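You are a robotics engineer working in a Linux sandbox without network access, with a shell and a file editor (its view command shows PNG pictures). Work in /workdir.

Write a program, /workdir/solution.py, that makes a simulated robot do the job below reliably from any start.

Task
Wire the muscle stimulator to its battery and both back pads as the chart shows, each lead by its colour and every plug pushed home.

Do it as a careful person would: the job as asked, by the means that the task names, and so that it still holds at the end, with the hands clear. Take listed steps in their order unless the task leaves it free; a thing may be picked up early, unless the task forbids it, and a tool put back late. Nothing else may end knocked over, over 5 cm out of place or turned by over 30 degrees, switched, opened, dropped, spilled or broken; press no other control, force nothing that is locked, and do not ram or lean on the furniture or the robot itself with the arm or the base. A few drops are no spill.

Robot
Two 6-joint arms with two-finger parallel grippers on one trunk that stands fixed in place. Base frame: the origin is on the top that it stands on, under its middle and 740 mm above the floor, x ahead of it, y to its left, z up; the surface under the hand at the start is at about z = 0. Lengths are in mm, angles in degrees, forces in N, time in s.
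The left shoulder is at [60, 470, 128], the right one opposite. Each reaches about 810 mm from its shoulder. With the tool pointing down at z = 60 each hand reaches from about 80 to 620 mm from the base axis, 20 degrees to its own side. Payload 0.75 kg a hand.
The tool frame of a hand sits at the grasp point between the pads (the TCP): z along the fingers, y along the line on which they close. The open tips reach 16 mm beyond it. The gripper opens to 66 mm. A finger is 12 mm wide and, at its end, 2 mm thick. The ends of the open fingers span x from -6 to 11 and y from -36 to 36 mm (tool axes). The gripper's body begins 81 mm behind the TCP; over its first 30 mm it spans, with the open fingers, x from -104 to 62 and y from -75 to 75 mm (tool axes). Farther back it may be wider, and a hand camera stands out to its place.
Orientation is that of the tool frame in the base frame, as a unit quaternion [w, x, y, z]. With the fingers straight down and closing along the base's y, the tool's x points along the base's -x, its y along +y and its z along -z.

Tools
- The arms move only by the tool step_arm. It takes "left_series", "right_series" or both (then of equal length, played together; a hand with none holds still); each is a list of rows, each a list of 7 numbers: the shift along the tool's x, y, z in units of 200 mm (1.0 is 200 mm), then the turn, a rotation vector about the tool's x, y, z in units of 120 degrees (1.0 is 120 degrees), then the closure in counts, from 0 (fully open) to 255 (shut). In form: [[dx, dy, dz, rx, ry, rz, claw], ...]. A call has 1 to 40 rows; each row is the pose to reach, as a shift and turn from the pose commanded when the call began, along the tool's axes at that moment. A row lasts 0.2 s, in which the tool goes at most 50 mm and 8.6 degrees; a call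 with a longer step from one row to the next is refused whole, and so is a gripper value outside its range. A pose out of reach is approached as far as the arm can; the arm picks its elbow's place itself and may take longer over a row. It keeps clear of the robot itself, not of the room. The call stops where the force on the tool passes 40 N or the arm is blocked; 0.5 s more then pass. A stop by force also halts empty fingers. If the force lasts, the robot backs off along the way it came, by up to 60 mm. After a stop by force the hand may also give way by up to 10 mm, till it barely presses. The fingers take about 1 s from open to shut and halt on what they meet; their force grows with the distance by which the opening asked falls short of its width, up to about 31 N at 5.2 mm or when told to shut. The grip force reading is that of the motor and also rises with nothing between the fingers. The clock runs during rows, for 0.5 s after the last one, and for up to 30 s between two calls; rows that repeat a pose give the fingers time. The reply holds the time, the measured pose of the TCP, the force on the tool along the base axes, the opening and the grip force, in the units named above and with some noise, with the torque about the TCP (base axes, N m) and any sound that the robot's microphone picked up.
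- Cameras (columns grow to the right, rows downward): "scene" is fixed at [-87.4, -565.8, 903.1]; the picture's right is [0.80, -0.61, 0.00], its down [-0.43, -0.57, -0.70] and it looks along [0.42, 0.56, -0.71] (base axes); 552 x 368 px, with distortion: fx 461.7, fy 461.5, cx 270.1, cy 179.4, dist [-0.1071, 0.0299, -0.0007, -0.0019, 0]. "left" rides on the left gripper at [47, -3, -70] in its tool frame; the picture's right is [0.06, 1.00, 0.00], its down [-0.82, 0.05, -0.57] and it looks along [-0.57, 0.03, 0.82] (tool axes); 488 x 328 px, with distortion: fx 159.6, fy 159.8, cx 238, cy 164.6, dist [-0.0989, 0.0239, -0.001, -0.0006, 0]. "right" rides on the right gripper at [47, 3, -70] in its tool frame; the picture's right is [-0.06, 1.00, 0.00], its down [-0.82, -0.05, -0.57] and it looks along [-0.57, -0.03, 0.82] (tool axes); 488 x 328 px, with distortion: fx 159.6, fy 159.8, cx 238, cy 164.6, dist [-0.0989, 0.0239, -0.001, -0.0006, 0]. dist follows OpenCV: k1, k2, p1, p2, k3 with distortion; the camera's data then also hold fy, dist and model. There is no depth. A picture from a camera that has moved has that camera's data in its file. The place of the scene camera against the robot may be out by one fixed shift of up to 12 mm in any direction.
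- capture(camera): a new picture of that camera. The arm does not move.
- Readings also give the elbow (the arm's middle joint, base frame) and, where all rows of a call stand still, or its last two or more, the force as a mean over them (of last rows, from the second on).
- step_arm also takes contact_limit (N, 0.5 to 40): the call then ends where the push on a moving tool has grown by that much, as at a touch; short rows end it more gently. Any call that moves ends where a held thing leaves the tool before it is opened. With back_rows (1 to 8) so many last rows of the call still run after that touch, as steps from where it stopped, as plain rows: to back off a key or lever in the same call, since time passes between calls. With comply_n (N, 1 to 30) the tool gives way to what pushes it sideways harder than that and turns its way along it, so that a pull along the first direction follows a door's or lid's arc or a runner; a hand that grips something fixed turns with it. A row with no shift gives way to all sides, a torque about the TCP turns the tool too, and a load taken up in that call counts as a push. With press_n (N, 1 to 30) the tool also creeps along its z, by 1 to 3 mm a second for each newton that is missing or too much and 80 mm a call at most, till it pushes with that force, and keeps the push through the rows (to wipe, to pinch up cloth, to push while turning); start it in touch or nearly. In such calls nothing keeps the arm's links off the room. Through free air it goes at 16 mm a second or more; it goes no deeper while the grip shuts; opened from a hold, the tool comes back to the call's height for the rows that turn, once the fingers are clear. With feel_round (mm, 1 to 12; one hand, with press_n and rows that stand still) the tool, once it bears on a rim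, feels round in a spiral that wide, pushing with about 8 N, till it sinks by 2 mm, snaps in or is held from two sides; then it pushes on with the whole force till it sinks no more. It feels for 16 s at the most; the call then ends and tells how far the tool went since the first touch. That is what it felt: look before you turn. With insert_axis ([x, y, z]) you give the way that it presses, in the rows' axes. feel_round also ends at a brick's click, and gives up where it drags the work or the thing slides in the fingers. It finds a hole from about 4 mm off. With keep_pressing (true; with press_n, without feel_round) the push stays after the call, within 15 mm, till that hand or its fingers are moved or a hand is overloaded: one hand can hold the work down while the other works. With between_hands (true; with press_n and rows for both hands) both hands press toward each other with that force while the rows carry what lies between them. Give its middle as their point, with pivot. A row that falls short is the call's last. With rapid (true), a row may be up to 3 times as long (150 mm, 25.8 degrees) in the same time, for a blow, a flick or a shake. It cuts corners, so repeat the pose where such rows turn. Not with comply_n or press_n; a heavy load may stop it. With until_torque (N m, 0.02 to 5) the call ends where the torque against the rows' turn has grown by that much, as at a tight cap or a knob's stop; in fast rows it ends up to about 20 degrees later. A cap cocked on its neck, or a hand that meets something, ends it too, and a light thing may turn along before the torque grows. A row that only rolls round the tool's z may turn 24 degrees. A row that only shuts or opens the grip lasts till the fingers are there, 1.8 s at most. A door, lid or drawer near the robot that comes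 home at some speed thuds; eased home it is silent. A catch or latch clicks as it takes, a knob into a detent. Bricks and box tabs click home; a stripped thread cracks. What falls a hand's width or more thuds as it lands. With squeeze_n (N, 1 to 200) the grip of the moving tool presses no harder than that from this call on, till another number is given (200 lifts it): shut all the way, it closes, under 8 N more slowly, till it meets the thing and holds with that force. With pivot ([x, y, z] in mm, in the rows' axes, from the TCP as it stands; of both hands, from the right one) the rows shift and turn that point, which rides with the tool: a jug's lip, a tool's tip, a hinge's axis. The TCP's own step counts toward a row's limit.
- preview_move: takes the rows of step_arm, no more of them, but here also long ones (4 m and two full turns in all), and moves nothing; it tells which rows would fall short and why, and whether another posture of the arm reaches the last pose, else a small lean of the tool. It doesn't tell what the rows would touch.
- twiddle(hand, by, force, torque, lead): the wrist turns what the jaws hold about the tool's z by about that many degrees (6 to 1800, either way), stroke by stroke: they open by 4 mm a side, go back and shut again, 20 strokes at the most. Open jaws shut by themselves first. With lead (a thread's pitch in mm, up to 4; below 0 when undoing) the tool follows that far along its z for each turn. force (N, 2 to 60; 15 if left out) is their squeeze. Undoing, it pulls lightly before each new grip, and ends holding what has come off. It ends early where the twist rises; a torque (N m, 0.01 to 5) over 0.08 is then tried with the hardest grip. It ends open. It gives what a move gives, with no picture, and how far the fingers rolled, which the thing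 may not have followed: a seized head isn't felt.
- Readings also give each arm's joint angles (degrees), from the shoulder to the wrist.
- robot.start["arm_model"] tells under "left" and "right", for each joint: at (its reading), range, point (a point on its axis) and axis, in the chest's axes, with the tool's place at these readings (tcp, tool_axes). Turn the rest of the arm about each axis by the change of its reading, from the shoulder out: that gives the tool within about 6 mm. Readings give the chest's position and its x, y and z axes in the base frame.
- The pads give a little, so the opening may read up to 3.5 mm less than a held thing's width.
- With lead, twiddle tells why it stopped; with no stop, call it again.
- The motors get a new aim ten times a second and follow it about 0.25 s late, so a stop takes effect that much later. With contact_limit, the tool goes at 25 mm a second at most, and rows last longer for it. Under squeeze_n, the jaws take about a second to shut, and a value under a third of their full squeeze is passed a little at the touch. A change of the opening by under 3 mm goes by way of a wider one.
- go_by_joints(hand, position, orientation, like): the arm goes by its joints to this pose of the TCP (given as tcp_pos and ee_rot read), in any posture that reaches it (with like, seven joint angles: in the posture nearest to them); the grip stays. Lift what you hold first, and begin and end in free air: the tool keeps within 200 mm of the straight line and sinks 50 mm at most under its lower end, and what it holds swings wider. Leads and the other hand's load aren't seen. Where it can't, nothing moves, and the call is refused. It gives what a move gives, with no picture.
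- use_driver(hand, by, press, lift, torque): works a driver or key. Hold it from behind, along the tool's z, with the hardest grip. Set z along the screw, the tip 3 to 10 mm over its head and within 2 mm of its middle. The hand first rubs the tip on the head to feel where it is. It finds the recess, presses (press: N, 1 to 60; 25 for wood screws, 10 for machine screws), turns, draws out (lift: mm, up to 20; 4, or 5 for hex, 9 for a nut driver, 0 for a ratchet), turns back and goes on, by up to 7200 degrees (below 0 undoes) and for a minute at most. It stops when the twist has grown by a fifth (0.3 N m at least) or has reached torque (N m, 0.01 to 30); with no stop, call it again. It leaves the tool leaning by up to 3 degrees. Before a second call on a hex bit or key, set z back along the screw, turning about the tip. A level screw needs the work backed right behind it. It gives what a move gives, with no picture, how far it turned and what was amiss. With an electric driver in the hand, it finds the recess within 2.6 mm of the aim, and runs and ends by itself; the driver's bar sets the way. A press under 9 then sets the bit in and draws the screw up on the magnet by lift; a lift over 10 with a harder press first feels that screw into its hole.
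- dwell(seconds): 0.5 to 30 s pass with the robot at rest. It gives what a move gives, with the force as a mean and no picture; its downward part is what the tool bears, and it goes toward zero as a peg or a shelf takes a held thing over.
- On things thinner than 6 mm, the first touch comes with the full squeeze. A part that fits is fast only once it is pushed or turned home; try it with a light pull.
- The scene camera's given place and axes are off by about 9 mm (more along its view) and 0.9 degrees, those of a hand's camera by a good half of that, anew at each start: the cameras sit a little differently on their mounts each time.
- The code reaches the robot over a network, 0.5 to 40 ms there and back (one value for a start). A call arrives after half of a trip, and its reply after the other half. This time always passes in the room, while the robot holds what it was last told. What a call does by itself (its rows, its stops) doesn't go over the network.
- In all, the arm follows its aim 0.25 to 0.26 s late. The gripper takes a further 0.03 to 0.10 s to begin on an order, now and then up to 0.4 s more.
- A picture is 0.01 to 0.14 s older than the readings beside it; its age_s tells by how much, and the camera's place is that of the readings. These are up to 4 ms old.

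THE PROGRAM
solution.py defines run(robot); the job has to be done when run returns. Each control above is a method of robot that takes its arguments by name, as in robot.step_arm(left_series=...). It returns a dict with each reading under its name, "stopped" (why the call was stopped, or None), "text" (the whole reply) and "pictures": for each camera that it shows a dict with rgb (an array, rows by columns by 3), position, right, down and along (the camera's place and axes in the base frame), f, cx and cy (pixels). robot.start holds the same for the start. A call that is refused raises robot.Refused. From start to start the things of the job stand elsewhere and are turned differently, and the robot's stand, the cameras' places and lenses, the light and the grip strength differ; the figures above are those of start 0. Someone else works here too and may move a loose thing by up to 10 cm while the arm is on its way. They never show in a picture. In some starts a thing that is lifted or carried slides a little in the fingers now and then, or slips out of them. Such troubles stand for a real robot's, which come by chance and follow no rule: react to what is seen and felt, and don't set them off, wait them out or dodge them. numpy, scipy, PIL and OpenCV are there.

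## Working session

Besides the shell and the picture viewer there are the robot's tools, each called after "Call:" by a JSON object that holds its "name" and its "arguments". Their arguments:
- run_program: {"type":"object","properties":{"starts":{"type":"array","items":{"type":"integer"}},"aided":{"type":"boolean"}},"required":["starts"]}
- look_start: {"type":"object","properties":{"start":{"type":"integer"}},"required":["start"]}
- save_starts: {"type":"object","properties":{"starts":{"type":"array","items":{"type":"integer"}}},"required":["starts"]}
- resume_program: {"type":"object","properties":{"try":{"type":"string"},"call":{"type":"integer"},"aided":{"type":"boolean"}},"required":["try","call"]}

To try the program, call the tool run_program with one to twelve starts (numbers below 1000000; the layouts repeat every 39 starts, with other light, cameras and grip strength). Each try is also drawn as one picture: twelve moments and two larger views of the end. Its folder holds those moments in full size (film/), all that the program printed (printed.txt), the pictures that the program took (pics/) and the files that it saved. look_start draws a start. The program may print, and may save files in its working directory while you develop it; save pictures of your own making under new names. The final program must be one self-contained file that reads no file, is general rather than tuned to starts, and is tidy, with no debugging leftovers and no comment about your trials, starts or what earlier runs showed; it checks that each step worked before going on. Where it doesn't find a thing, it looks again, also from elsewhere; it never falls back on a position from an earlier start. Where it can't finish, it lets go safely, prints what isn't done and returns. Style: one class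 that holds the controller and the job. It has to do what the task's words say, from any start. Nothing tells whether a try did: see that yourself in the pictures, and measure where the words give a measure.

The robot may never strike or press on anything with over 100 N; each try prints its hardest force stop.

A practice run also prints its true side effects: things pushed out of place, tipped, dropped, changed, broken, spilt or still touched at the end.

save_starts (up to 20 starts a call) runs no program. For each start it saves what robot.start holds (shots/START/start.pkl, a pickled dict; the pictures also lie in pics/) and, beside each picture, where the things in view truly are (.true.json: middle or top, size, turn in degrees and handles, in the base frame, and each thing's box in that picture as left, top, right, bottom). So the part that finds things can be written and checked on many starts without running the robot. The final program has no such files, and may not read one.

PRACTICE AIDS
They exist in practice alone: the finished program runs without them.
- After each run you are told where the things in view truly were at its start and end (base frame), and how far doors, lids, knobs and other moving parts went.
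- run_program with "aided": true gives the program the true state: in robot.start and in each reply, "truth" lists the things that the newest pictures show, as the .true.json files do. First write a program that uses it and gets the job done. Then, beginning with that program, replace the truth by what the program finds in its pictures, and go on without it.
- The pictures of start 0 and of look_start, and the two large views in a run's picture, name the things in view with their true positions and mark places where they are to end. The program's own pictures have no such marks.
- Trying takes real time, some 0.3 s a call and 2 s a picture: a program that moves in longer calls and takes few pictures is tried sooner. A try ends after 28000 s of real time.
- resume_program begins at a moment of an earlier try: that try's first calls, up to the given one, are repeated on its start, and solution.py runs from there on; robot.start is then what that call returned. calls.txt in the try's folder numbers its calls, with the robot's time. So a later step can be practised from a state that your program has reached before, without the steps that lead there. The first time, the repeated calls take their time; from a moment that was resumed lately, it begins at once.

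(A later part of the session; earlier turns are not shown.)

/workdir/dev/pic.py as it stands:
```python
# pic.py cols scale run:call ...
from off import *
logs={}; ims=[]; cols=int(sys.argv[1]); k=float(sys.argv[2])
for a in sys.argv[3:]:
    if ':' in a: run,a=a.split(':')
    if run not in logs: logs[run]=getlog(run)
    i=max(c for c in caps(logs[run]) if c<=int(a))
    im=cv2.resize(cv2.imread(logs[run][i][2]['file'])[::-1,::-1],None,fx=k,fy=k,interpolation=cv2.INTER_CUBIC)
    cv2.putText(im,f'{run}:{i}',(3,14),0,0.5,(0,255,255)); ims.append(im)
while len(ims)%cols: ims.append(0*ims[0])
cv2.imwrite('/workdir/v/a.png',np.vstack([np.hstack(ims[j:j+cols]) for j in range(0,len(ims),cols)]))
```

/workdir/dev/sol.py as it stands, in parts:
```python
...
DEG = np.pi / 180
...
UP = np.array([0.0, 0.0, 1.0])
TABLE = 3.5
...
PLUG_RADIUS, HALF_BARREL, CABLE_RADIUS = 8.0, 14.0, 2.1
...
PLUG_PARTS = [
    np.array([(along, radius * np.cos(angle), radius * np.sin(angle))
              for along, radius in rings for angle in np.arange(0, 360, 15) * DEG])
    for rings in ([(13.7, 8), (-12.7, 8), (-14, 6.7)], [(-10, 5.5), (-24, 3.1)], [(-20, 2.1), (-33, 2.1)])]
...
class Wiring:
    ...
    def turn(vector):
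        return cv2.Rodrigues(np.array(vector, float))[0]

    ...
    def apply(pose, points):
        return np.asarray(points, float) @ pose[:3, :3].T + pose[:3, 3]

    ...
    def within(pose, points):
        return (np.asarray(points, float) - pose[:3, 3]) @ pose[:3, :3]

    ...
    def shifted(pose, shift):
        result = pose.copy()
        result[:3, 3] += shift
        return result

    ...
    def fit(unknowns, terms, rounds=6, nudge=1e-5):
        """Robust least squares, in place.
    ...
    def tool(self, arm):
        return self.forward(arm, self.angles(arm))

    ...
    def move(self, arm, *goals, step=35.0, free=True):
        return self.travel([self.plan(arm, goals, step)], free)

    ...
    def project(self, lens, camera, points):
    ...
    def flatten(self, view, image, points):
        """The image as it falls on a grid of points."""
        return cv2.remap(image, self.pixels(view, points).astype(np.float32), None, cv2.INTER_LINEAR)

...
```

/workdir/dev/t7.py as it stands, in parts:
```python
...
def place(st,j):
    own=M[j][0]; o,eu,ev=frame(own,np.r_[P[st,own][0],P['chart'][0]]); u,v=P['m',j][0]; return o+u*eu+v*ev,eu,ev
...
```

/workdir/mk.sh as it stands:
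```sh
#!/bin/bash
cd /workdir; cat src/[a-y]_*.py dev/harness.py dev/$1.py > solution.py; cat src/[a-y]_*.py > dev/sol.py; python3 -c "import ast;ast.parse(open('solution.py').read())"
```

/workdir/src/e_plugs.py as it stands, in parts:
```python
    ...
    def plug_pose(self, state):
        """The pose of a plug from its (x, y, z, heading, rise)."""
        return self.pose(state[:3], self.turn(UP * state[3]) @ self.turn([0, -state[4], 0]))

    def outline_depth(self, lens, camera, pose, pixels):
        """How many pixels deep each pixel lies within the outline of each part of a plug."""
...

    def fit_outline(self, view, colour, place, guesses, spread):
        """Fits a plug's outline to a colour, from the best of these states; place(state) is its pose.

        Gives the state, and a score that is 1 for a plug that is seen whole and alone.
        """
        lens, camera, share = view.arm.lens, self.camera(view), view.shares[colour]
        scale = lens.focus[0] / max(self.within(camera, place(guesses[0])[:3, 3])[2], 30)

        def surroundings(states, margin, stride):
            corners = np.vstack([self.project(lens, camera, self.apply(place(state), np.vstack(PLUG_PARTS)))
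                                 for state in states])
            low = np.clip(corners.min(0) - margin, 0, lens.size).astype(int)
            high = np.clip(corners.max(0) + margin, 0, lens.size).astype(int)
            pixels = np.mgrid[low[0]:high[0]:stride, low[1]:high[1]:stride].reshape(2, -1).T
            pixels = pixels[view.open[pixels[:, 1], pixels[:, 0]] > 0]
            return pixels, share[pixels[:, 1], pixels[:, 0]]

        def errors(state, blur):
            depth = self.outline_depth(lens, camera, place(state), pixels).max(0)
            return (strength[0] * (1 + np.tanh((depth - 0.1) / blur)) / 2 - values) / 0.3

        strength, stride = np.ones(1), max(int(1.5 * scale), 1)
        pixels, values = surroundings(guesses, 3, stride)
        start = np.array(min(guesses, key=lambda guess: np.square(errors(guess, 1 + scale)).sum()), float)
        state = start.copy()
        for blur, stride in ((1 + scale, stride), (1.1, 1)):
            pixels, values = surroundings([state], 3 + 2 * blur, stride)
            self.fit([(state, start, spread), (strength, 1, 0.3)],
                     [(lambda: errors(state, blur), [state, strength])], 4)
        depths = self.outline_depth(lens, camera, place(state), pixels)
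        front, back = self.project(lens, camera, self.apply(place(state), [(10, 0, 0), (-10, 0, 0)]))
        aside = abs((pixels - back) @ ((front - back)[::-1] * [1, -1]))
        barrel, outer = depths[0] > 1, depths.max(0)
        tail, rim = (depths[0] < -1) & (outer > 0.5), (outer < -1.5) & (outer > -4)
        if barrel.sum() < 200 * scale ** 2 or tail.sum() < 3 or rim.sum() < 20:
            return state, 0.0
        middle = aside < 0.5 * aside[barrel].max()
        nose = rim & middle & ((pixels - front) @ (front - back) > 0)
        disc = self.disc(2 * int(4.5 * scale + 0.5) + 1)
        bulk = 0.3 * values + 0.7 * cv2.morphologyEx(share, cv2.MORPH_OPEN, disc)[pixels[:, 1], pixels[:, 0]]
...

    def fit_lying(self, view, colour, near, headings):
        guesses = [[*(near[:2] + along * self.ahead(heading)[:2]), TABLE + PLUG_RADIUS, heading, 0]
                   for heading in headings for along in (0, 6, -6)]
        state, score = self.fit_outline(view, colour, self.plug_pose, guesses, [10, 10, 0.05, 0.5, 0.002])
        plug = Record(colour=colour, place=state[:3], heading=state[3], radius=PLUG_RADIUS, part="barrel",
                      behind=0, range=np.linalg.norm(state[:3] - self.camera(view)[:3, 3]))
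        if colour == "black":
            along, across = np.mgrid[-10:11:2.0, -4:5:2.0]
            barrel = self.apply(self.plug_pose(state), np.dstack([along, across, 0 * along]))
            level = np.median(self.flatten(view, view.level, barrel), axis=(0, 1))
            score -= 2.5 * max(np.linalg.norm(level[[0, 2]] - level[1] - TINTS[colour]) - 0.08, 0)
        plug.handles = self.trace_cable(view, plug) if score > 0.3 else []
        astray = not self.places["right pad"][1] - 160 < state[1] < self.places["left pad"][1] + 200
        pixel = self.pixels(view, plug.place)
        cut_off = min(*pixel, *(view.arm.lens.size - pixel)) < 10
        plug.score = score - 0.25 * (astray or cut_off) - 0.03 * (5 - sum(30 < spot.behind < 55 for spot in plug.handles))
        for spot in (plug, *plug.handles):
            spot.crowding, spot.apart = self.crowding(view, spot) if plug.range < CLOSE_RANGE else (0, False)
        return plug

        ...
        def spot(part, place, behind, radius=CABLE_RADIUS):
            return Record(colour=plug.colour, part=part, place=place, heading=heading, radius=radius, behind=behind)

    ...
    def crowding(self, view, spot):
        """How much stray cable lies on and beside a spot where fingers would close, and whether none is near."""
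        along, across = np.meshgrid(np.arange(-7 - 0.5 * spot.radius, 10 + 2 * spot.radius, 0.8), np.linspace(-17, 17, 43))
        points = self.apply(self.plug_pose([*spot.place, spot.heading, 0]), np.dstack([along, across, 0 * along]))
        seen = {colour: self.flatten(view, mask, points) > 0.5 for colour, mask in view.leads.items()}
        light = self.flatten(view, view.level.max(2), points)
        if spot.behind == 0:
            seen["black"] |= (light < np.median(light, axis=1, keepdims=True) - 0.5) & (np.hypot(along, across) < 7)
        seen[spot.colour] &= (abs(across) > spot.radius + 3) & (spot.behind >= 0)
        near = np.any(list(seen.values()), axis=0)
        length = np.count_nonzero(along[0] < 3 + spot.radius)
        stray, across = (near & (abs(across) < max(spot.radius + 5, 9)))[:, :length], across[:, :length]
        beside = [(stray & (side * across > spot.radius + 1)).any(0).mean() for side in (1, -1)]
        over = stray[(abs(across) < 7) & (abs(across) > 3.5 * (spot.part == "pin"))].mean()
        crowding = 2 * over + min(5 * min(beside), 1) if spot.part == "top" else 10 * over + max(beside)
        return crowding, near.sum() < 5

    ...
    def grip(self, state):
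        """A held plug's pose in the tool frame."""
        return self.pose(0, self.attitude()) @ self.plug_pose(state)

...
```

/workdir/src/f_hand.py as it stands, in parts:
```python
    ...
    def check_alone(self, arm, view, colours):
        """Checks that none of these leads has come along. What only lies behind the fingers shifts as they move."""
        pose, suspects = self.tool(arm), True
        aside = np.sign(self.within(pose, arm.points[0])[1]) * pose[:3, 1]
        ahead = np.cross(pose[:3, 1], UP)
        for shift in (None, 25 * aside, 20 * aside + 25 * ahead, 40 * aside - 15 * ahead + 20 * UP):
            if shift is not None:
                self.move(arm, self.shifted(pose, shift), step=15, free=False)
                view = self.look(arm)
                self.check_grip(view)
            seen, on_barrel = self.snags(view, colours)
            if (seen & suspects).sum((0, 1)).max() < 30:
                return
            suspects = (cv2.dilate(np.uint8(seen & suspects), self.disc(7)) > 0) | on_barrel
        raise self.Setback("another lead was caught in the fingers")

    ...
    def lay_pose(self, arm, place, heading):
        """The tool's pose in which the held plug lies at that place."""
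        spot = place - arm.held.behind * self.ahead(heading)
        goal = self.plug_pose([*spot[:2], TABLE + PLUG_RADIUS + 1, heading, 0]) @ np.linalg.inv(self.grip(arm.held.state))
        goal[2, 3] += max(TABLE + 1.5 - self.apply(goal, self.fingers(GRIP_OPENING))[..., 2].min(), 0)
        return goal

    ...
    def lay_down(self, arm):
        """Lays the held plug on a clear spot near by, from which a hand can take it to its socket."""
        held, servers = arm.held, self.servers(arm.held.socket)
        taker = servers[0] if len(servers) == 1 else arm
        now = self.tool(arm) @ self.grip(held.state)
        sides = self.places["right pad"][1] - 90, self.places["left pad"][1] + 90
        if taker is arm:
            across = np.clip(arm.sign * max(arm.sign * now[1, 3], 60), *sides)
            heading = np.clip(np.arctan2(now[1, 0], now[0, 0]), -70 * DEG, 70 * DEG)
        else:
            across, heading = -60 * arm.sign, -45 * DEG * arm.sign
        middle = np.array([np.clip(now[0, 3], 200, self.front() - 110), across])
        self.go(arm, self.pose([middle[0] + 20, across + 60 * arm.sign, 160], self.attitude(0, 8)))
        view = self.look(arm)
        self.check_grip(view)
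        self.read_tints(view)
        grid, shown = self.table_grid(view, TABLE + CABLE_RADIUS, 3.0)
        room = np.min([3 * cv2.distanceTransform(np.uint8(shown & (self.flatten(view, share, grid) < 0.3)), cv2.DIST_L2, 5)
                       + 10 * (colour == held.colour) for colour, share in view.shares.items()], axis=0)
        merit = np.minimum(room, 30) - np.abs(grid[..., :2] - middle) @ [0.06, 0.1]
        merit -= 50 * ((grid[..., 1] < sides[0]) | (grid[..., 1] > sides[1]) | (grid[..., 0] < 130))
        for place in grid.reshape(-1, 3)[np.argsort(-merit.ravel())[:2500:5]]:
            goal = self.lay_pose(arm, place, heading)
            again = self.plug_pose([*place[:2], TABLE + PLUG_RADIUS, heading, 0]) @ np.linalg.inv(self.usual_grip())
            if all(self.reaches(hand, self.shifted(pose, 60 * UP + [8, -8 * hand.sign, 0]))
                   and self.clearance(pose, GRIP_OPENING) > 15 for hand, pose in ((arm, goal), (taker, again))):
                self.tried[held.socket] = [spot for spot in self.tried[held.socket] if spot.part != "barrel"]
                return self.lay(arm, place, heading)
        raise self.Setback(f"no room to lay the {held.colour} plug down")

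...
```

```bash
cd /workdir; cat src/g_job.py; cat dev/harness.py dev/x3.py
```

```text
    # ------------------------------------------------------------------ the job

    def read_chart(self, views):
        """The colour of the wire that the chart draws to each socket."""
        points = self.apply(self.face("chart"), [[(across + aside, row, 0) for _, _, across in SOCKETS.values()]
                                                 for aside in (0, -13, 13) for row in CHART_WIRE_ROWS])
        inks = np.zeros((len(SOCKETS), 3))
        for view in views:
            picture = np.dstack([view.rgb, self.open_pixels(view)])
            wire, left, right = self.flatten(view, picture, points).reshape(3, -1, len(SOCKETS), 4).mean(1)
            paper = (left + right)[:, :3] / 2 + 1
            shown = (wire[:, 3] * left[:, 3] * right[:, 3] > 0.99) & (abs(left - right)[:, 1] < 0.15 * paper[:, 1])
            inks += shown[:, None] * (1 - wire[:, :3] / paper)
        likeness = inks @ np.transpose(list(INKS.values())) / (np.linalg.norm(inks, axis=1, keepdims=True) + 1e-6)
        choice = linear_sum_assignment(np.repeat(likeness, 2, axis=1), maximize=True)[1]
        return {socket: list(INKS)[column // 2] for socket, column in zip(SOCKETS, choice)}

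    def note_plugs(self, view, colours):
        """Updates the list of loose plugs from a picture, and gives those that it shows."""
        found = self.find_plugs(view, colours)
        eye = self.camera(view)[:3, 3]
        for socket in self.filled:
            seated = self.seat(socket)[:3, 3]
            behind = eye + (seated - eye) * (TABLE + PLUG_RADIUS - eye[2]) / (seated[2] - eye[2])
            found = [plug for plug in found
                     if plug.colour != self.wiring[socket] or np.linalg.norm(plug.place - behind) > 30]
        for plug in found:
            same = [other for other in self.plugs
                    if other.colour == plug.colour and np.linalg.norm(other.place - plug.place) < 30]
            if all(self.merit(plug) > self.merit(other) - 0.1 or plug.range < 180 for other in same):
                self.plugs = [other for other in self.plugs if not any(other is twin for twin in same)] + [plug]
        return found

    @staticmethod
    def merit(plug):
        return plug.score - plug.range / 1500

    def empty_sockets(self, colour):
        return [socket for socket in SOCKETS if self.wiring[socket] == colour and socket not in self.filled]

    def loose_plugs(self, colour):
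        """The likeliest sightings of a lead's loose plugs, from left to right."""
        plugs = sorted((plug for plug in self.plugs if plug.colour == colour), key=self.merit, reverse=True)
        return sorted(plugs[:len(self.empty_sockets(colour))], key=lambda plug: -plug.place[1])

    def scan(self, colours):
        """Looks over the table with both hands until the loose plugs of these colours are seen well."""
        for arm in self.arms:
            arm.opening = FULL_OPENING
            self.park(arm)
        self.scans += 1
        shift = np.array([0, 25, -15, 20, 0]) * (self.scans % 3 - 1)
        for pair in zip(SCAN_STATIONS + shift, np.roll(SCAN_STATIONS, 3, axis=0) + shift):
            for view in self.look_from([pair]):
                self.note_plugs(view, [colour for colour in TINTS if self.empty_sockets(colour)])
            if all(sum(plug.score > 0.62 for plug in self.loose_plugs(colour)) == len(self.empty_sockets(colour))
                   for colour in colours):
                return

    def refresh_devices(self, view, owner):
        """Updates the devices' places from a picture. True if this one was seen well."""
        for wide in (False, True):
            if wide:
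                sightings = [place for name, place in self.search_devices(view) if name == owner]
                view.seen = [(mark, pixel) for mark, pixel in view.seen if mark.owner == owner]
                if not sightings:
                    return False
            before, place = self.places[owner].copy(), self.places[owner]
            for reach, spread in ((0 if wide else 8, 2), (4, 0.5), (3, 0.15)):
                if reach:
                    self.match_marks(view, reach, [owner, "chart"])
                self.adjust([view], [(place, before, [40, 40, 0.2] if wide else [5, 5, 0.05])], spread)
            errors = self.mark_errors(view) if view.seen else []
            if sum(mark.owner == owner and np.linalg.norm(error) < 0.6
                   for (mark, _), error in zip(view.seen, errors)) >= 2:
                return True
            place[:] = before
        return False

    def find_device(self, arm, socket):
        """Measures the place of a socket's device anew."""
        owner, along, _ = SOCKETS[socket]
        beside = 26 * (np.sign(along) or arm.sign)
        for station in ((70, beside, 125, 28), (120, beside, 140, 45), (170, 50, 170, 45), (200, -60, 170, 45)):
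            if self.refresh_devices(self.look_at(arm, self.socket_place(socket)[0], *station), owner):
                return
        raise self.Setback(f"the {owner} is not to be seen")

    def plug_gap(self, view, socket):
        """How far the plug in a socket stands out of its home, or None if none is seen there."""
        seat = self.seat(socket)
        states = [(-gap, aside, 0, 0, 0) for gap in np.arange(-3, 14, 0.3) for aside in np.arange(-1.2, 1.3, 0.4)]
        scores = self.edge_scores(view, self.camera(view), [seat @ self.plug_pose(state) for state in states])
        return -states[scores.argmax()][0] if scores.max() > 0.13 else None

    def inspect(self, arm, socket):
        """Looks at a filled socket, from other sides if need be; gives its plug's gap, or None if it is empty."""
        arm.opening = FULL_OPENING
        hole = next(mark for mark in self.marks if mark.socket == socket and mark.kind == "hole")
        for station in ((50, 0, 125, 25), (70, 30 * arm.sign, 130, 35), (130, -25, 140, 40)):
            view = self.look_at(arm, self.socket_place(socket)[0], *station)
            if self.refresh_devices(view, SOCKETS[socket][0]):
                gap = self.plug_gap(view, socket)
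                if gap is not None or self.match_mark(view, self.camera(view), hole, 3) is not None:
                    return gap
        return 0.0 if self.snapped else None

    def make_sure(self, arm, socket):
        """Checks that a plug is home, and pushes it on while it is not."""
        for _ in range(3):
            gap, roll = self.inspect(arm, socket), self.roll_for(arm, socket)
            if gap is None:
                self.filled.discard(socket)
                raise self.Setback(f"no {self.wiring[socket]} plug is seen in socket {socket}")
            if gap < (3.3 if self.snapped else 1.7):
                self.home.add(socket)
                return
            if roll is not None:
                self.push_again(arm, socket, roll, gap)
        raise self.Setback(f"the plug in socket {socket} is not home")

    def review(self):
        """Checks all the plugs that are in."""
        self.popped = False
        for socket in SOCKETS:
            if socket in self.filled:
                self.snapped = socket in self.home
                self.home.discard(socket)
                self.attempt(self.make_sure, self.left if self.socket_place(socket)[0][1] > 0 else self.right, socket)

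    def plug_for(self, socket):
        """The loose plug that belongs into a socket, or None if it has not been seen."""
        sockets, plugs = self.empty_sockets(self.wiring[socket]), self.loose_plugs(self.wiring[socket])
        return plugs[min(sockets.index(socket), len(plugs) - 1)] if plugs else None

    def turn_of(self, socket):
        """The lower, the sooner a socket is served, so that finished leads do not come to lie on loose plugs.

        The stimulator's sockets go first, beginning with the lead that lies nearest to it. Of the others,
        those wait from which the cable would hang near another loose plug, above all the black one,
        which is hard to see and holds the lightest device.
        """
        colour, mouth, plug = self.wiring[socket], self.socket_place(socket)[0], self.plug_for(socket)
        if SOCKETS[socket][0] == "stimulator" or plug is None:
            return plug is None, -self.lanes[colour]
        span = next(self.socket_place(other)[0][1] - mouth[1] for other in SOCKETS
                    if self.wiring[other] == colour and other != socket)
        bulge = max(0.375 * (CABLE_LENGTH - abs(span)), 0.8 * (mouth[0] - 50 - plug.place[0]))
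        part = np.linspace(0, 1, 20)
        cable = mouth[:2] + np.column_stack([-20 - (30 + bulge) * part * (2 - part), 200 * np.sign(span) * part ** 2])
        gaps = [np.linalg.norm(cable - other.place[:2], axis=1).min()
                for tint in TINTS if tint != colour for other in self.loose_plugs(tint)]
        return True, -min(gaps + [60]) - self.lanes[colour] / 20 + 20 * (colour == "black")

    def serve(self, socket):
        """Does one step for a socket: its plug goes in, or to where it can be taken for that."""
        colour = self.wiring[socket]
        if len(self.loose_plugs(colour)) < len(self.empty_sockets(colour)):
            self.scan([colour])
        plug = self.plug_for(socket)
        if plug is None:
            raise self.Setback(f"no loose {colour} plug is to be seen")
        way = self.choose_way(self.handles(self.close_in(plug, socket), socket), socket)
        if way is None or not self.servers(socket):
            raise self.Setback(f"the {colour} plug or socket {socket} is out of reach")
        self.take(way, socket)
        if way.direct:
            self.plug_in(way.arm, socket)
            self.make_sure(way.arm, socket)
        else:
            self.lay_down(way.arm)

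    def free_hands(self):
        """After a setback: lays down what is held, and lifts the hands."""
        for arm in self.arms:
            if arm.held and self.width(arm) > 0.6:
                try:
                    self.lay_down(arm)
                except self.Setback:
                    self.rise(arm)
                    spot = [self.front() - 150, arm.sign * max(arm.sign * self.tool(arm)[1, 3], 0)]
                    self.move(arm, self.pose([*spot, TRAVEL_HEIGHT], self.attitude()), step=25)
                    self.move(arm, self.pose([*spot, TABLE + 30], self.attitude()), step=12, free=False)
            if arm.held:
                self.let_go(arm)
            self.rise(arm)

    def attempt(self, step, *arguments):
        try:
            step(*arguments)
        except (self.Setback, self.robot.Refused) as setback:
            print(f"Setback: {setback}.")
            self.free_hands()

    def work(self):
        views = self.survey()
        self.wiring = self.read_chart(views)
        for view in views:
            self.note_plugs(view, TINTS)
        self.scan(TINTS)
        self.lanes = {colour: np.mean([plug.place[0] for plug in self.loose_plugs(colour)] or [0]) for colour in TINTS}
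        steps, reviewed, rescanned = dict.fromkeys(SOCKETS, 0), False, False
        while True:
            due = [socket for socket in SOCKETS if socket not in self.filled and steps[socket] < 12]
            socket = min(due, key=lambda socket: (steps[socket] // 6, self.turn_of(socket)), default=None)
            if self.popped or not due:
                if reviewed and not due:
                    break
                self.review()
                reviewed = True
            elif not rescanned and SOCKETS[socket][0] != "stimulator":
                self.plugs, rescanned = [], True
                self.scan(TINTS)
            else:
                steps[socket], reviewed = steps[socket] + 1, False
                self.attempt(self.serve, socket)

    def run(self):
        """Does the job and, however that ends, lets go, clears the hands and tells what is left."""
        try:
            self.work()
        except Exception as trouble:
            print(f"Giving up: {trouble}.")
        self.free_hands()
        for arm in self.arms:
            self.park(arm)
        missing = [socket for socket in SOCKETS if socket not in self.home]
        print(f"Not done: no plug is home in {', '.join(missing)}." if missing else "All ten plugs are home.")


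import pickle, time, traceback, os
class Logged:
    def __init__(s, robot):
        s.r = robot; s.start = robot.start; s.Refused = robot.Refused; s.log = [('start', {}, robot.start)]; s.notes = open('notes.txt', 'w'); s.t0 = time.time()
    def __getattr__(s, name):
        def call(**k):
            r = getattr(s.r, name)(**k)
            s.log.append((name, k, {a: b for a, b in r.items() if a not in ('pictures', 'text')}))
            extra = [l for l in r['text'].split('\n') if not l.startswith(('time_s', 'left', 'right', 'chest', 'taken', 'stops so far'))]
            if extra or r.get('stopped'): s.note(name, 'SAYS', str(extra)[:130])
            return r
        return call
    def note(s, *a):
        with np.printoptions(precision=2, suppress=True, linewidth=200):
            print('[%d %ds]' % (len(s.log) - 1, time.time() - s.t0), *[round(float(x), 2) if isinstance(x, (float, np.floating)) else x for x in a], file=s.notes, flush=True)
def checkpoint(w, tag=''):
    n = len(w.robot.log) - 1
    pickle.dump({k: v for k, v in w.__dict__.items() if k not in ('robot', 'marks')}, open('ck_%s.pkl' % (tag or n), 'wb')); w.robot.note('checkpoint', tag, n)
def restore(robot, path):
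    w = Traced.__new__(Traced); w.__dict__.update(pickle.load(open(path, 'rb'))); w.robot = robot; w.marks = w.make_marks()
    return w
def P(p): return p and '%s(%.0f,%.0f h%.0f s%.2f c%.1f)' % (p.colour, *p.place[:2], p.heading / DEG, p.score, p.crowding)
class Traced(Wiring):
    def N(s, *a): s.robot.note(*a)
    def serve(s, socket):
        checkpoint(s); pickle.dump(s.robot.log, open('log.pkl', 'wb'))
        s.N('== NEXT', socket, [P(p) for p in s.loose_plugs(s.wiring[socket])]); return super().serve(socket)
    def review(s):
        checkpoint(s); s.N('== REVIEW'); return super().review()
    def scan(s, colours):
        s.N('scan', *colours); return super().scan(colours)
    def snags(s, *a):
        r = super().snags(*a); s.N('  snags', r[0].sum((0, 1)), r[1].any()); return r
    def back_out(s, *a):
        r = super().back_out(*a); s.N('back out', r); return r
    def fit_grip(s, view, e):
        r = super().fit_grip(view, e); s.N('  grip', e[[0, 2]], ((r[0] - e) / [1, 1, 1, DEG, DEG])[[0, 2, 4]], r[1], view.width); return r
    def attempt(s, step, *a):
        def wrapped(*a):
            try: step(*a)
            except s.Setback as e:
                s.N('SETBACK', e); s.count = getattr(s, 'count', 0) + (0.3 if 'moved' in str(e) or 'not where' in str(e) else 1)
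                if s.count > LIMIT or os.path.exists('/workdir/STOP'): raise RuntimeError('too many')
                raise
        if os.path.exists('/workdir/STOP'): raise RuntimeError('stop')
        return super().attempt(wrapped, *a)
    def work(s):
        try: super().work()
        except Exception: s.N(traceback.format_exc()); raise
    def calibrate(s, views):
        r = super().calibrate(views); s.N('calibrate', r, {o[:5]: (p / [1, 1, DEG]).round(1).tolist() for o, p in s.places.items()}); return r
    def read_chart(s, views):
        r = super().read_chart(views); s.N('chart', ' '.join(k + v[:3] for k, v in r.items())); return r
    def note_plugs(s, view, colours):
        r = super().note_plugs(view, colours)
        if r or len(colours) == 1: s.N('  saw', *map(P, r))
        return r
    def take(s, way, socket):
        p = way.spot; s.N('take', '%s(%.0f,%.0f h%.0f)' % (p.colour, *p.place[:2], p.heading / DEG), p.part, p.behind, 'crowd', p.crowding, 'apart' if p.apart else 'NEAR', way.arm.side, way.direct, way.flip, way.pitch, way.roll); return super().take(way, socket)
    def shut(s, arm, *a):
        r = super().shut(arm, *a)
        s.N('  closed', s.width(arm), s.reading[arm.side + '_gripper_force'], s.tool(arm)[:3, 3], s.reading[arm.side + '_ft_force'], *a)
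        return r
    def fit_outline(s, *a):
        r = super().fit_outline(*a); s.last_fit = r; return r
    def follow_socket(s, arm, socket):
        a = s.within(s.tool(arm), s.socket_place(socket)[0]); r = super().follow_socket(arm, socket)
        s.N('  follow', r, s.within(s.tool(arm), s.socket_place(socket)[0]) - a); return r
    def settle(s, arm, goal, point, *a):
        n = len(s.robot.log); super().settle(arm, goal, point, *a)
        s.N('  settle', len(s.robot.log) - n, s.within(goal, s.apply(s.tool(arm), point)) - point)
    def push(s, arm, socket, roll, *a):
        s.N('push', socket, arm.side, roll, 'slack', s.slack(socket), *a); s.frame0 = s.seat(socket, -HALF_BARREL); s.top = 0
        r = super().push(arm, socket, roll, *a); s.N('PUSHED', socket, r, s.snapped, 'top', s.top); return r
    def exert(s, arm, goal, point, force):
        r = super().exert(arm, goal, point, force); p = np.linalg.inv(s.frame0) @ s.tool(arm) @ s.grip(arm.held.state); p[:3, 3] = s.within(s.frame0, s.tip(arm)); s.top = max(s.top, np.linalg.norm(force))
        t = [(np.int32(t['centre']).tolist(), t['tilt']) for t in s.reading.get('truth', []) if t['name'] == arm.held.colour + ' plug' and np.linalg.norm(t['centre'] - point) < 45]
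        s.N('    f %.1f' % np.linalg.norm(force), p[:3, 3].round(1), (p[1:3, 0] / DEG).round(1), np.int32(s.reading[arm.side + '_ft_force']), *t); return r
    def refresh_devices(s, view, owner):
        a = s.places[owner].copy(); r = super().refresh_devices(view, owner)
        s.N('  refresh', owner, r, (s.places[owner] - a) / [1, 1, DEG], sum(m.owner == owner for m, _ in view.seen)); return r
    def plug_gap(s, view, socket):
        r = super().plug_gap(view, socket); s.N('GAP', socket, r); return r
    def lay(s, arm, place, heading):
        s.N('lay', arm.side, place[:2]); return super().lay(arm, place, heading)
LIMIT = 12
def run(robot):
    L = Logged(robot)
    try: experiment(L)
    except Exception: L.note(traceback.format_exc()); print(traceback.format_exc()[-300:])
    finally: pickle.dump(L.log, open('log.pkl', 'wb'))
def experiment(L):
    Traced(L).run()
```

```bash
cd /workdir; ls runs | tail -15; for r in 019_start34 019_start2 019_start22; do echo == $r; grep -n -B9 "SETBACK" runs/$r/notes.txt | cut -c1-150; done; awk 'length>120{print FILENAME": "FNR": "length}' src/*.py
```

```text
017_start32
017_start9
018_start27
019_start2
019_start21
019_start22
019_start27
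019_start3
019_start31
019_start33
019_start34
019_start35
019_start36
019_start37
019_start38
== 019_start34
204-[259 554s]   grip [  0.12 -11.97] [-1.2  0.  -0.5] 0.27 14.7
205-[259 554s]   snags [  0   0 232   0   0] False
206-[261 557s]   grip [  0.12 -11.97] [-1.2  0.  -0.5] 0.25 14.7
207-[261 557s]   snags [  0   0 232   0   0] False
208-[263 560s]   grip [  0.12 -11.97] [-1.2  0.  -0.5] 0.26 14.7
209-[263 560s]   snags [  0   0 229   0   0] False
210-[265 563s]   grip [  0.12 -11.97] [-1.2  0.  -0.5] 0.26 14.7
211-[265 563s]   snags [  0   0 235   0   0] False
212-[271 580s]   saw green(115,350 h97 s0.94 c0.0)
213:[271 580s] SETBACK another lead was caught in the fingers
--
224-[290 606s]   grip [  0.35 -15.28] [-1.1  0.  -1.5] 0.26 14.7
225-[290 606s]   snags [  0   0 168   0   0] False
226-[292 612s]   grip [  0.35 -15.28] [-1.1  0.  -1. ] 0.25 14.7
227-[292 612s]   snags [  0   0 265   0   0] False
228-[294 619s]   grip [  0.35 -15.28] [-1.4  0.   3. ] 0.23 14.7
229-[294 619s]   snags [  0   0 563   0   0] False
230-[296 626s]   grip [  0.35 -15.28] [-1.  0. -1.] 0.23 14.7
231-[296 626s]   snags [  0   0 209   0   0] False
232-[302 646s]   saw green(116,355 h87 s0.93 c0.0)
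233:[302 646s] SETBACK another lead was caught in the fingers
== 019_start2
78-[97 260s]   saw blue(340,-59 h-72 s0.74 c0.0)
79-[98 262s]   settle 1 [ 0.08 -0.26 -0.33]
80-[100 267s]   closed 14.3 6.9 [338.3  -58.8   20.01] [-5.3, -8.7, 2.4] 8
81-[102 275s]   grip [ 0.19 -9.97] [-0.14  4.24 14.5 ] 0.3 14.3
82-[102 275s]   snags [47  0  0  0  0] False
83-[104 279s]   grip [ 0.19 -9.97] [0.8 0.  1.5] 0.14 14.3
84-[104 279s]   snags [ 4  0 24  0  0] False
85-[105 281s]   closed 13.6 29.4 [308.74 -52.1  104.32] [5.3, 8.5, -1.0]
86-[107 291s]   refresh stimulator True [-0.05 -0.1  -0.08] 5
87:[107 291s] SETBACK the blue plug sits askew in the fingers
== 019_start22
78-[97 272s] == NEXT 2 ['yellow(349,400 h93 s0.89 c0.0)', 'yellow(367,-114 h-83 s0.94 c0.0)']
79-[100 280s]   saw yellow(364,-119 h-90 s0.88 c0.5)
80-[100 280s] take yellow(364,-119 h-90) top 0 crowd 0.0 NEAR right False 0 0 0
81-[103 284s]   settle 1 [-0.56 -0.99 -1.26]
82-[105 287s]   saw yellow(363,-119 h-89 s0.83 c0.5)
83-[106 288s]   settle 1 [-1.25  0.26  0.07]
84-[109 300s]   closed 9.0 10.9 [ 363.18 -119.1    29.05] [-3.0, -4.7, 14.9] 8
85-[110 302s] step_arm SAYS ['stopped in row 3 (right hand): the held thing left the tool; the commanded pose is now the measured one']
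86-[116 311s]   saw yellow(363,-121 h-88 s0.78 c0.4)
87:[116 311s] SETBACK the yellow plug is not in the fingers
88-[116 311s] checkpoint  116
89-[116 311s] == NEXT 2 ['yellow(349,400 h93 s0.89 c0.0)', 'yellow(363,-121 h-88 s0.78 c0.4)']
90-[118 315s]   saw yellow(363,-119 h-89 s0.85 c0.4)
91-[118 315s] take yellow(363,-119 h-89) barrel 0 crowd 0.43 NEAR right True 0 15 0
92-[120 319s]   settle 1 [-0.33 -0.73 -0.75]
93-[122 321s]   saw yellow(363,-117 h-89 s0.82 c0.5)
94-[125 329s]   settle 3 [ 0.68 -0.98 -1.9 ]
95-[128 345s]   closed 0.0 14.4 [ 365.7  -110.49   32.  ] [-2.9, -1.4, 16.9] 8
96-[133 356s]   saw yellow(363,-119 h-93 s0.90 c0.4)
97:[133 356s] SETBACK the yellow plug is not in the fingers
src/e_plugs.py: 140: 122
src/e_plugs.py: 201: 123
src/f_hand.py: 274: 122
src/f_hand.py: 310: 123
```

```bash
cd /workdir/dev; python3 pic.py 3 1 019_start34:254 019_start34:259 019_start34:263 019_start34:271 019_start34:290 019_start34:294 019_start2:97 019_start2:102 019_start2:107; sed -n 195,260p ../runs/019_start34/notes.txt | cut -c1-140 | grep -v "grip\|snags\|settle"
```

```text
[210 508s] == NEXT 3 ['green(120,355 h96 s0.89 c0.0)', 'green(170,-169 h-85 s0.71 c0.0)']
[243 518s] preview_move SAYS ['every row is in reach']
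[247 530s]   saw green(120,348 h97 s0.91 c0.0)
[248 531s] preview_move SAYS ['every row is in reach']
[248 531s] take green(120,348 h97) barrel 0 crowd 0.0 NEAR left True 0 15 0
[254 540s]   saw green(117,348 h97 s0.89 c0.0)
[257 545s]   closed 14.7 8.2 [116.62 347.16  21.95] [-1.5, 0.9, 0.9] 8
[271 580s]   saw green(115,350 h97 s0.94 c0.0)
[271 580s] SETBACK another lead was caught in the fingers
[271 580s] checkpoint  271
[271 580s] == NEXT 3 ['green(115,350 h97 s0.94 c0.0)', 'green(170,-169 h-85 s0.71 c0.0)']
[272 580s] preview_move SAYS ['every row is in reach']
[274 583s]   saw green(115,350 h97 s0.91 c0.0)
[281 585s] preview_move SAYS ['every row is in reach']
[281 585s] take green(115,350 h97) top 0 crowd 0.0 NEAR left False 0 7 8
[285 592s]   saw green(116,350 h97 s0.91 c0.0)
[288 597s]   closed 14.7 7.6 [117.16 349.76  25.09] [-0.9, 1.1, 1.2] 8
[302 646s]   saw green(116,355 h87 s0.93 c0.0)
[302 646s] SETBACK another lead was caught in the fingers
[302 646s] checkpoint  302
[302 646s] == NEXT 3 ['green(116,355 h87 s0.93 c0.0)', 'green(170,-169 h-85 s0.71 c0.0)']
[304 647s] preview_move SAYS ['every row is in reach']
[306 649s]   saw green(116,354 h88 s0.94 c0.1)
[307 650s] preview_move SAYS ['every row is in reach']
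[307 650s] take green(114,323 h88) cable 31 crowd 0.0 apart left False 0 0 0
[313 660s]   closed 1.3 31.9 [114.4  322.44  18.88] [0.1, 0.7, 2.9] 200
[317 686s] lay left [235.   321.96]
[323 715s]   saw green(241,319 h44 s0.96 c0.0)
[323 715s] checkpoint  323
[323 715s] == NEXT 3 ['green(241,319 h44 s0.96 c0.0)', 'green(170,-169 h-85 s0.71 c0.0)']
[324 716s] preview_move SAYS ['every row is in reach']
[326 719s]   saw green(241,318 h44 s0.94 c0.0)
[327 719s] preview_move SAYS ['every row is in reach']
[327 719s] take green(241,318 h44) barrel 0 crowd 0.0 apart left True 0 15 0
[329 722s]   saw green(240,317 h44 s0.93 c0.0)
[332 726s]   closed 14.3 32.6 [237.88 316.61  21.45] [0.5, -2.9, 2.4] 200
[336 742s]   refresh stimulator True [ 0.4   0.69 -0.01] 3
```

View /workdir/v/a.png

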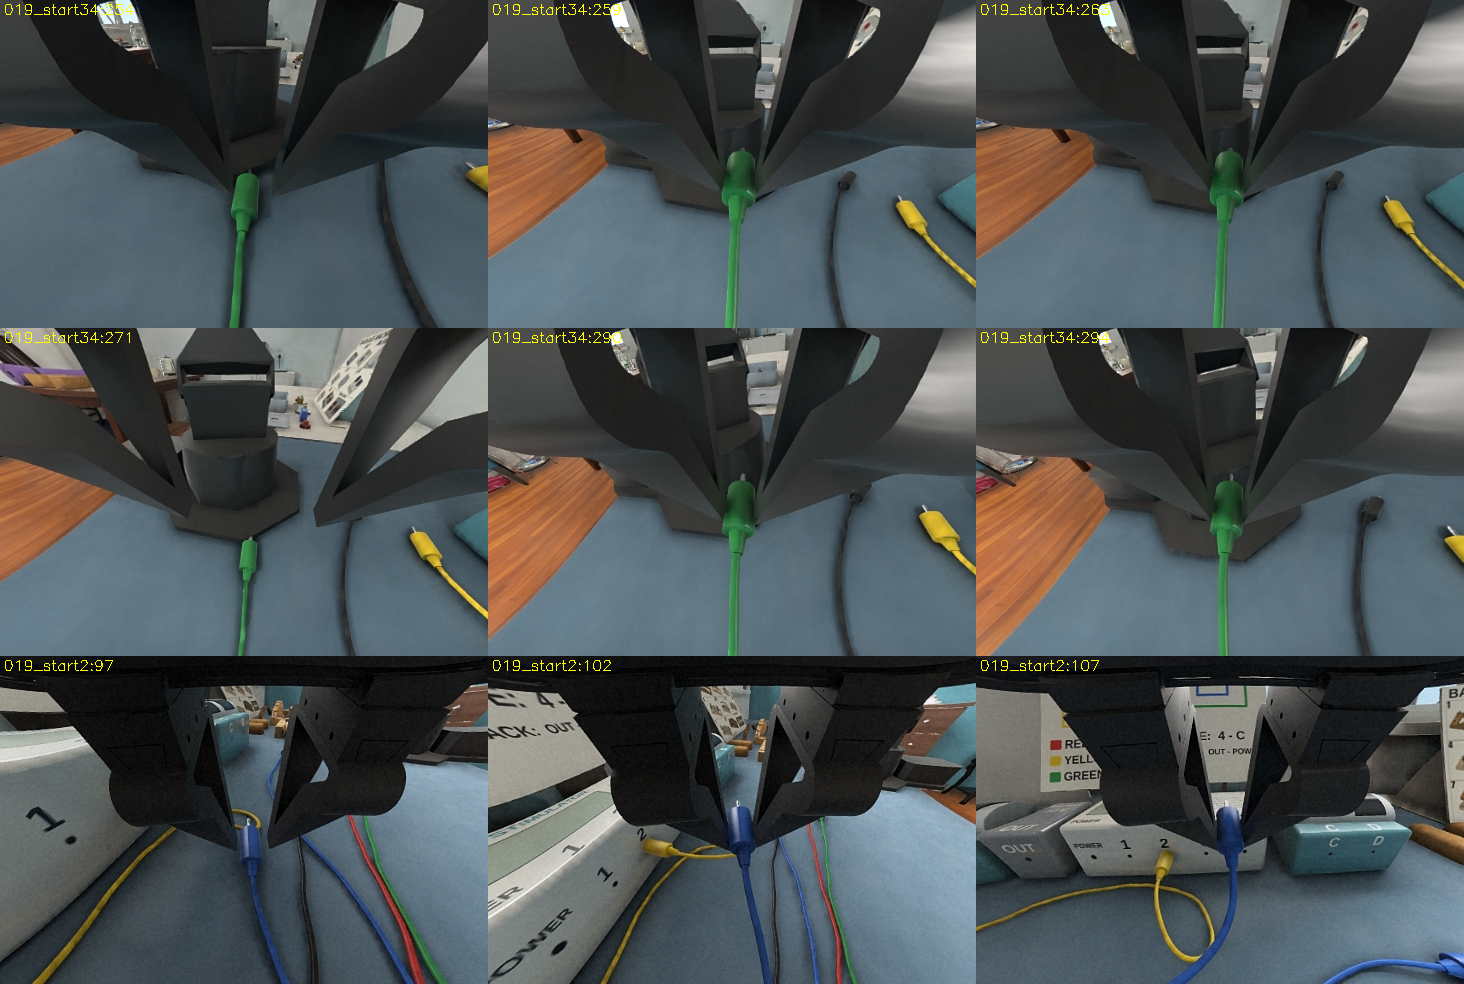

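```bash
cd /workdir; cp -r src src_019; cd dev; cat ed.py; cat > /tmp/e1.py <<'EOF'
import sys; sys.path.insert(0, '/workdir/dev')
import re
def sub(path, old, new):
    s = open(path).read(); assert s.count(old) == 1, (path, old, s.count(old)); open(path, 'w').write(s.replace(old, new))
E = '/workdir/src/e_plugs.py'; H = '/workdir/src/f_hand.py'
sub(E, '''    def fit_outline(self, view, colour, place, guesses, spread):
        """Fits a plug's outline to a colour, from the best of these states; place(state) is its pose.
''', '''    def fit_outline(self, view, colour, guesses):
        """Fits a lying plug's outline to a colour, from the best of these states.
''')
sub(E, '''self.within(camera, place(guesses[0])[:3, 3])[2], 30)''', '''self.within(camera, guesses[0][:3])[2], 30)''')
sub(E, '''self.apply(place(state), np.vstack(PLUG_PARTS)))''', '''self.apply(self.plug_pose(state), np.vstack(PLUG_PARTS)))''')
sub(E, '''self.outline_depth(lens, camera, place(state), pixels).max(0)''', '''self.outline_depth(lens, camera, self.plug_pose(state), pixels).max(0)''')
sub(E, '''self.fit([(state, start, spread), (strength, 1, 0.3)],''', '''self.fit([(state, start, [10, 10, 0.05, 0.5, 0.002]), (strength, 1, 0.3)],''')
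sub(E, '''        depths = self.outline_depth(lens, camera, place(state), pixels)
        front, back = self.project(lens, camera, self.apply(place(state), [(10, 0, 0), (-10, 0, 0)]))
''', '''        depths = self.outline_depth(lens, camera, self.plug_pose(state), pixels)
        front, back = self.project(lens, camera, self.apply(self.plug_pose(state), [(10, 0, 0), (-10, 0, 0)]))
''')
sub(E, '''    def fit_lying(self, view, colour, near, headings):
''', '''    def fit_lying(self, view, colour, near, headings):
        """A plug that lies near a place, with the spots by which to take it and a score for its being one."""
''')
sub(E, '''self.fit_outline(view, colour, self.plug_pose, guesses, [10, 10, 0.05, 0.5, 0.002])''', '''self.fit_outline(view, colour, guesses)''')
sub(E, '''        plug.score = score - 0.25 * (astray or cut_off) - 0.03 * (5 - sum(30 < spot.behind < 55 for spot in plug.handles))
''', '''        cable_gaps = 5 - sum(30 < spot.behind < 55 for spot in plug.handles)
        plug.score = score - 0.25 * (astray or cut_off) - 0.03 * cable_gaps
''')
sub(E, '''        along, across = np.meshgrid(np.arange(-7 - 0.5 * spot.radius, 10 + 2 * spot.radius, 0.8), np.linspace(-17, 17, 43))
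''', '''        along, across = np.meshgrid(np.arange(-7 - 0.5 * spot.radius, 10 + 2 * spot.radius, 0.8),
                                    np.linspace(-17, 17, 43))
''')
sub(H, '''        goal = self.plug_pose([*spot[:2], TABLE + PLUG_RADIUS + 1, heading, 0]) @ np.linalg.inv(self.grip(arm.held.state))
''', '''        lying = self.plug_pose([*spot[:2], TABLE + PLUG_RADIUS + 1, heading, 0])
        goal = lying @ np.linalg.inv(self.grip(arm.held.state))
''')
sub(H, '''        room = np.min([3 * cv2.distanceTransform(np.uint8(shown & (self.flatten(view, share, grid) < 0.3)), cv2.DIST_L2, 5)
                       + 10 * (colour == held.colour) for colour, share in view.shares.items()], axis=0)
''', '''        clear = {colour: shown & (self.flatten(view, share, grid) < 0.3) for colour, share in view.shares.items()}
        room = np.min([3 * cv2.distanceTransform(np.uint8(mask), cv2.DIST_L2, 5) + 10 * (colour == held.colour)
                       for colour, mask in clear.items()], axis=0)
''')
sub(H, '''        """Checks that none of these leads has come along. What only lies behind the fingers shifts as they move."""
        pose, suspects = self.tool(arm), True
        aside = np.sign(self.within(pose, arm.points[0])[1]) * pose[:3, 1]
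        ahead = np.cross(pose[:3, 1], UP)
        for shift in (None, 25 * aside, 20 * aside + 25 * ahead, 40 * aside - 15 * ahead + 20 * UP):
            if shift is not None:
                self.move(arm, self.shifted(pose, shift), step=15, free=False)
''', '''        """Checks that none of these leads has come along. What only lies behind the fingers shifts as they move."""
        pose, suspects = self.tool(arm), True
        aside = np.sign(self.within(pose, arm.points[0])[1]) * pose[:3, 1]
        ahead = np.cross(pose[:3, 1], UP)
        stations = [self.shifted(pose, shift)
                    for shift in (25 * aside, 20 * aside + 25 * ahead, 40 * aside - 15 * ahead + 20 * UP)]
        swing = -np.clip(np.arctan2(ahead[1], ahead[0]), -45 * DEG, 45 * DEG)
        stations.append(self.pose(stations[-1][:3, 3], self.turn(swing * UP) @ pose[:3, :3]))
        for station in (None, *stations):
            if station is not None:
                self.move(arm, station, step=15, free=False)
''')
EOF
python3 /tmp/e1.py && cd /workdir && ./mk.sh x3 && awk 'length>120{print FILENAME": "FNR": "length}' src/*.py; grep -n "place(" src/e_plugs.py
```

```text
import glob
class F:
    def __init__(s,k): s.p=k if '/' in k else glob.glob('/workdir/src/%s_*.py'%k)[0]; s.s=open(s.p).read()
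    def r(s,a,b):
        if a not in s.s: print('!!! NOT FOUND in',s.p,':',a[:70])
        s.s=s.s.replace(a,b); open(s.p,'w').write(s.s); return s
    def cut(s,a,b,new):
        i=s.s.index(a); j=s.s.index(b,i) if b else len(s.s); s.s=s.s[:i]+new+s.s[j:]; open(s.p,'w').write(s.s); return s
```

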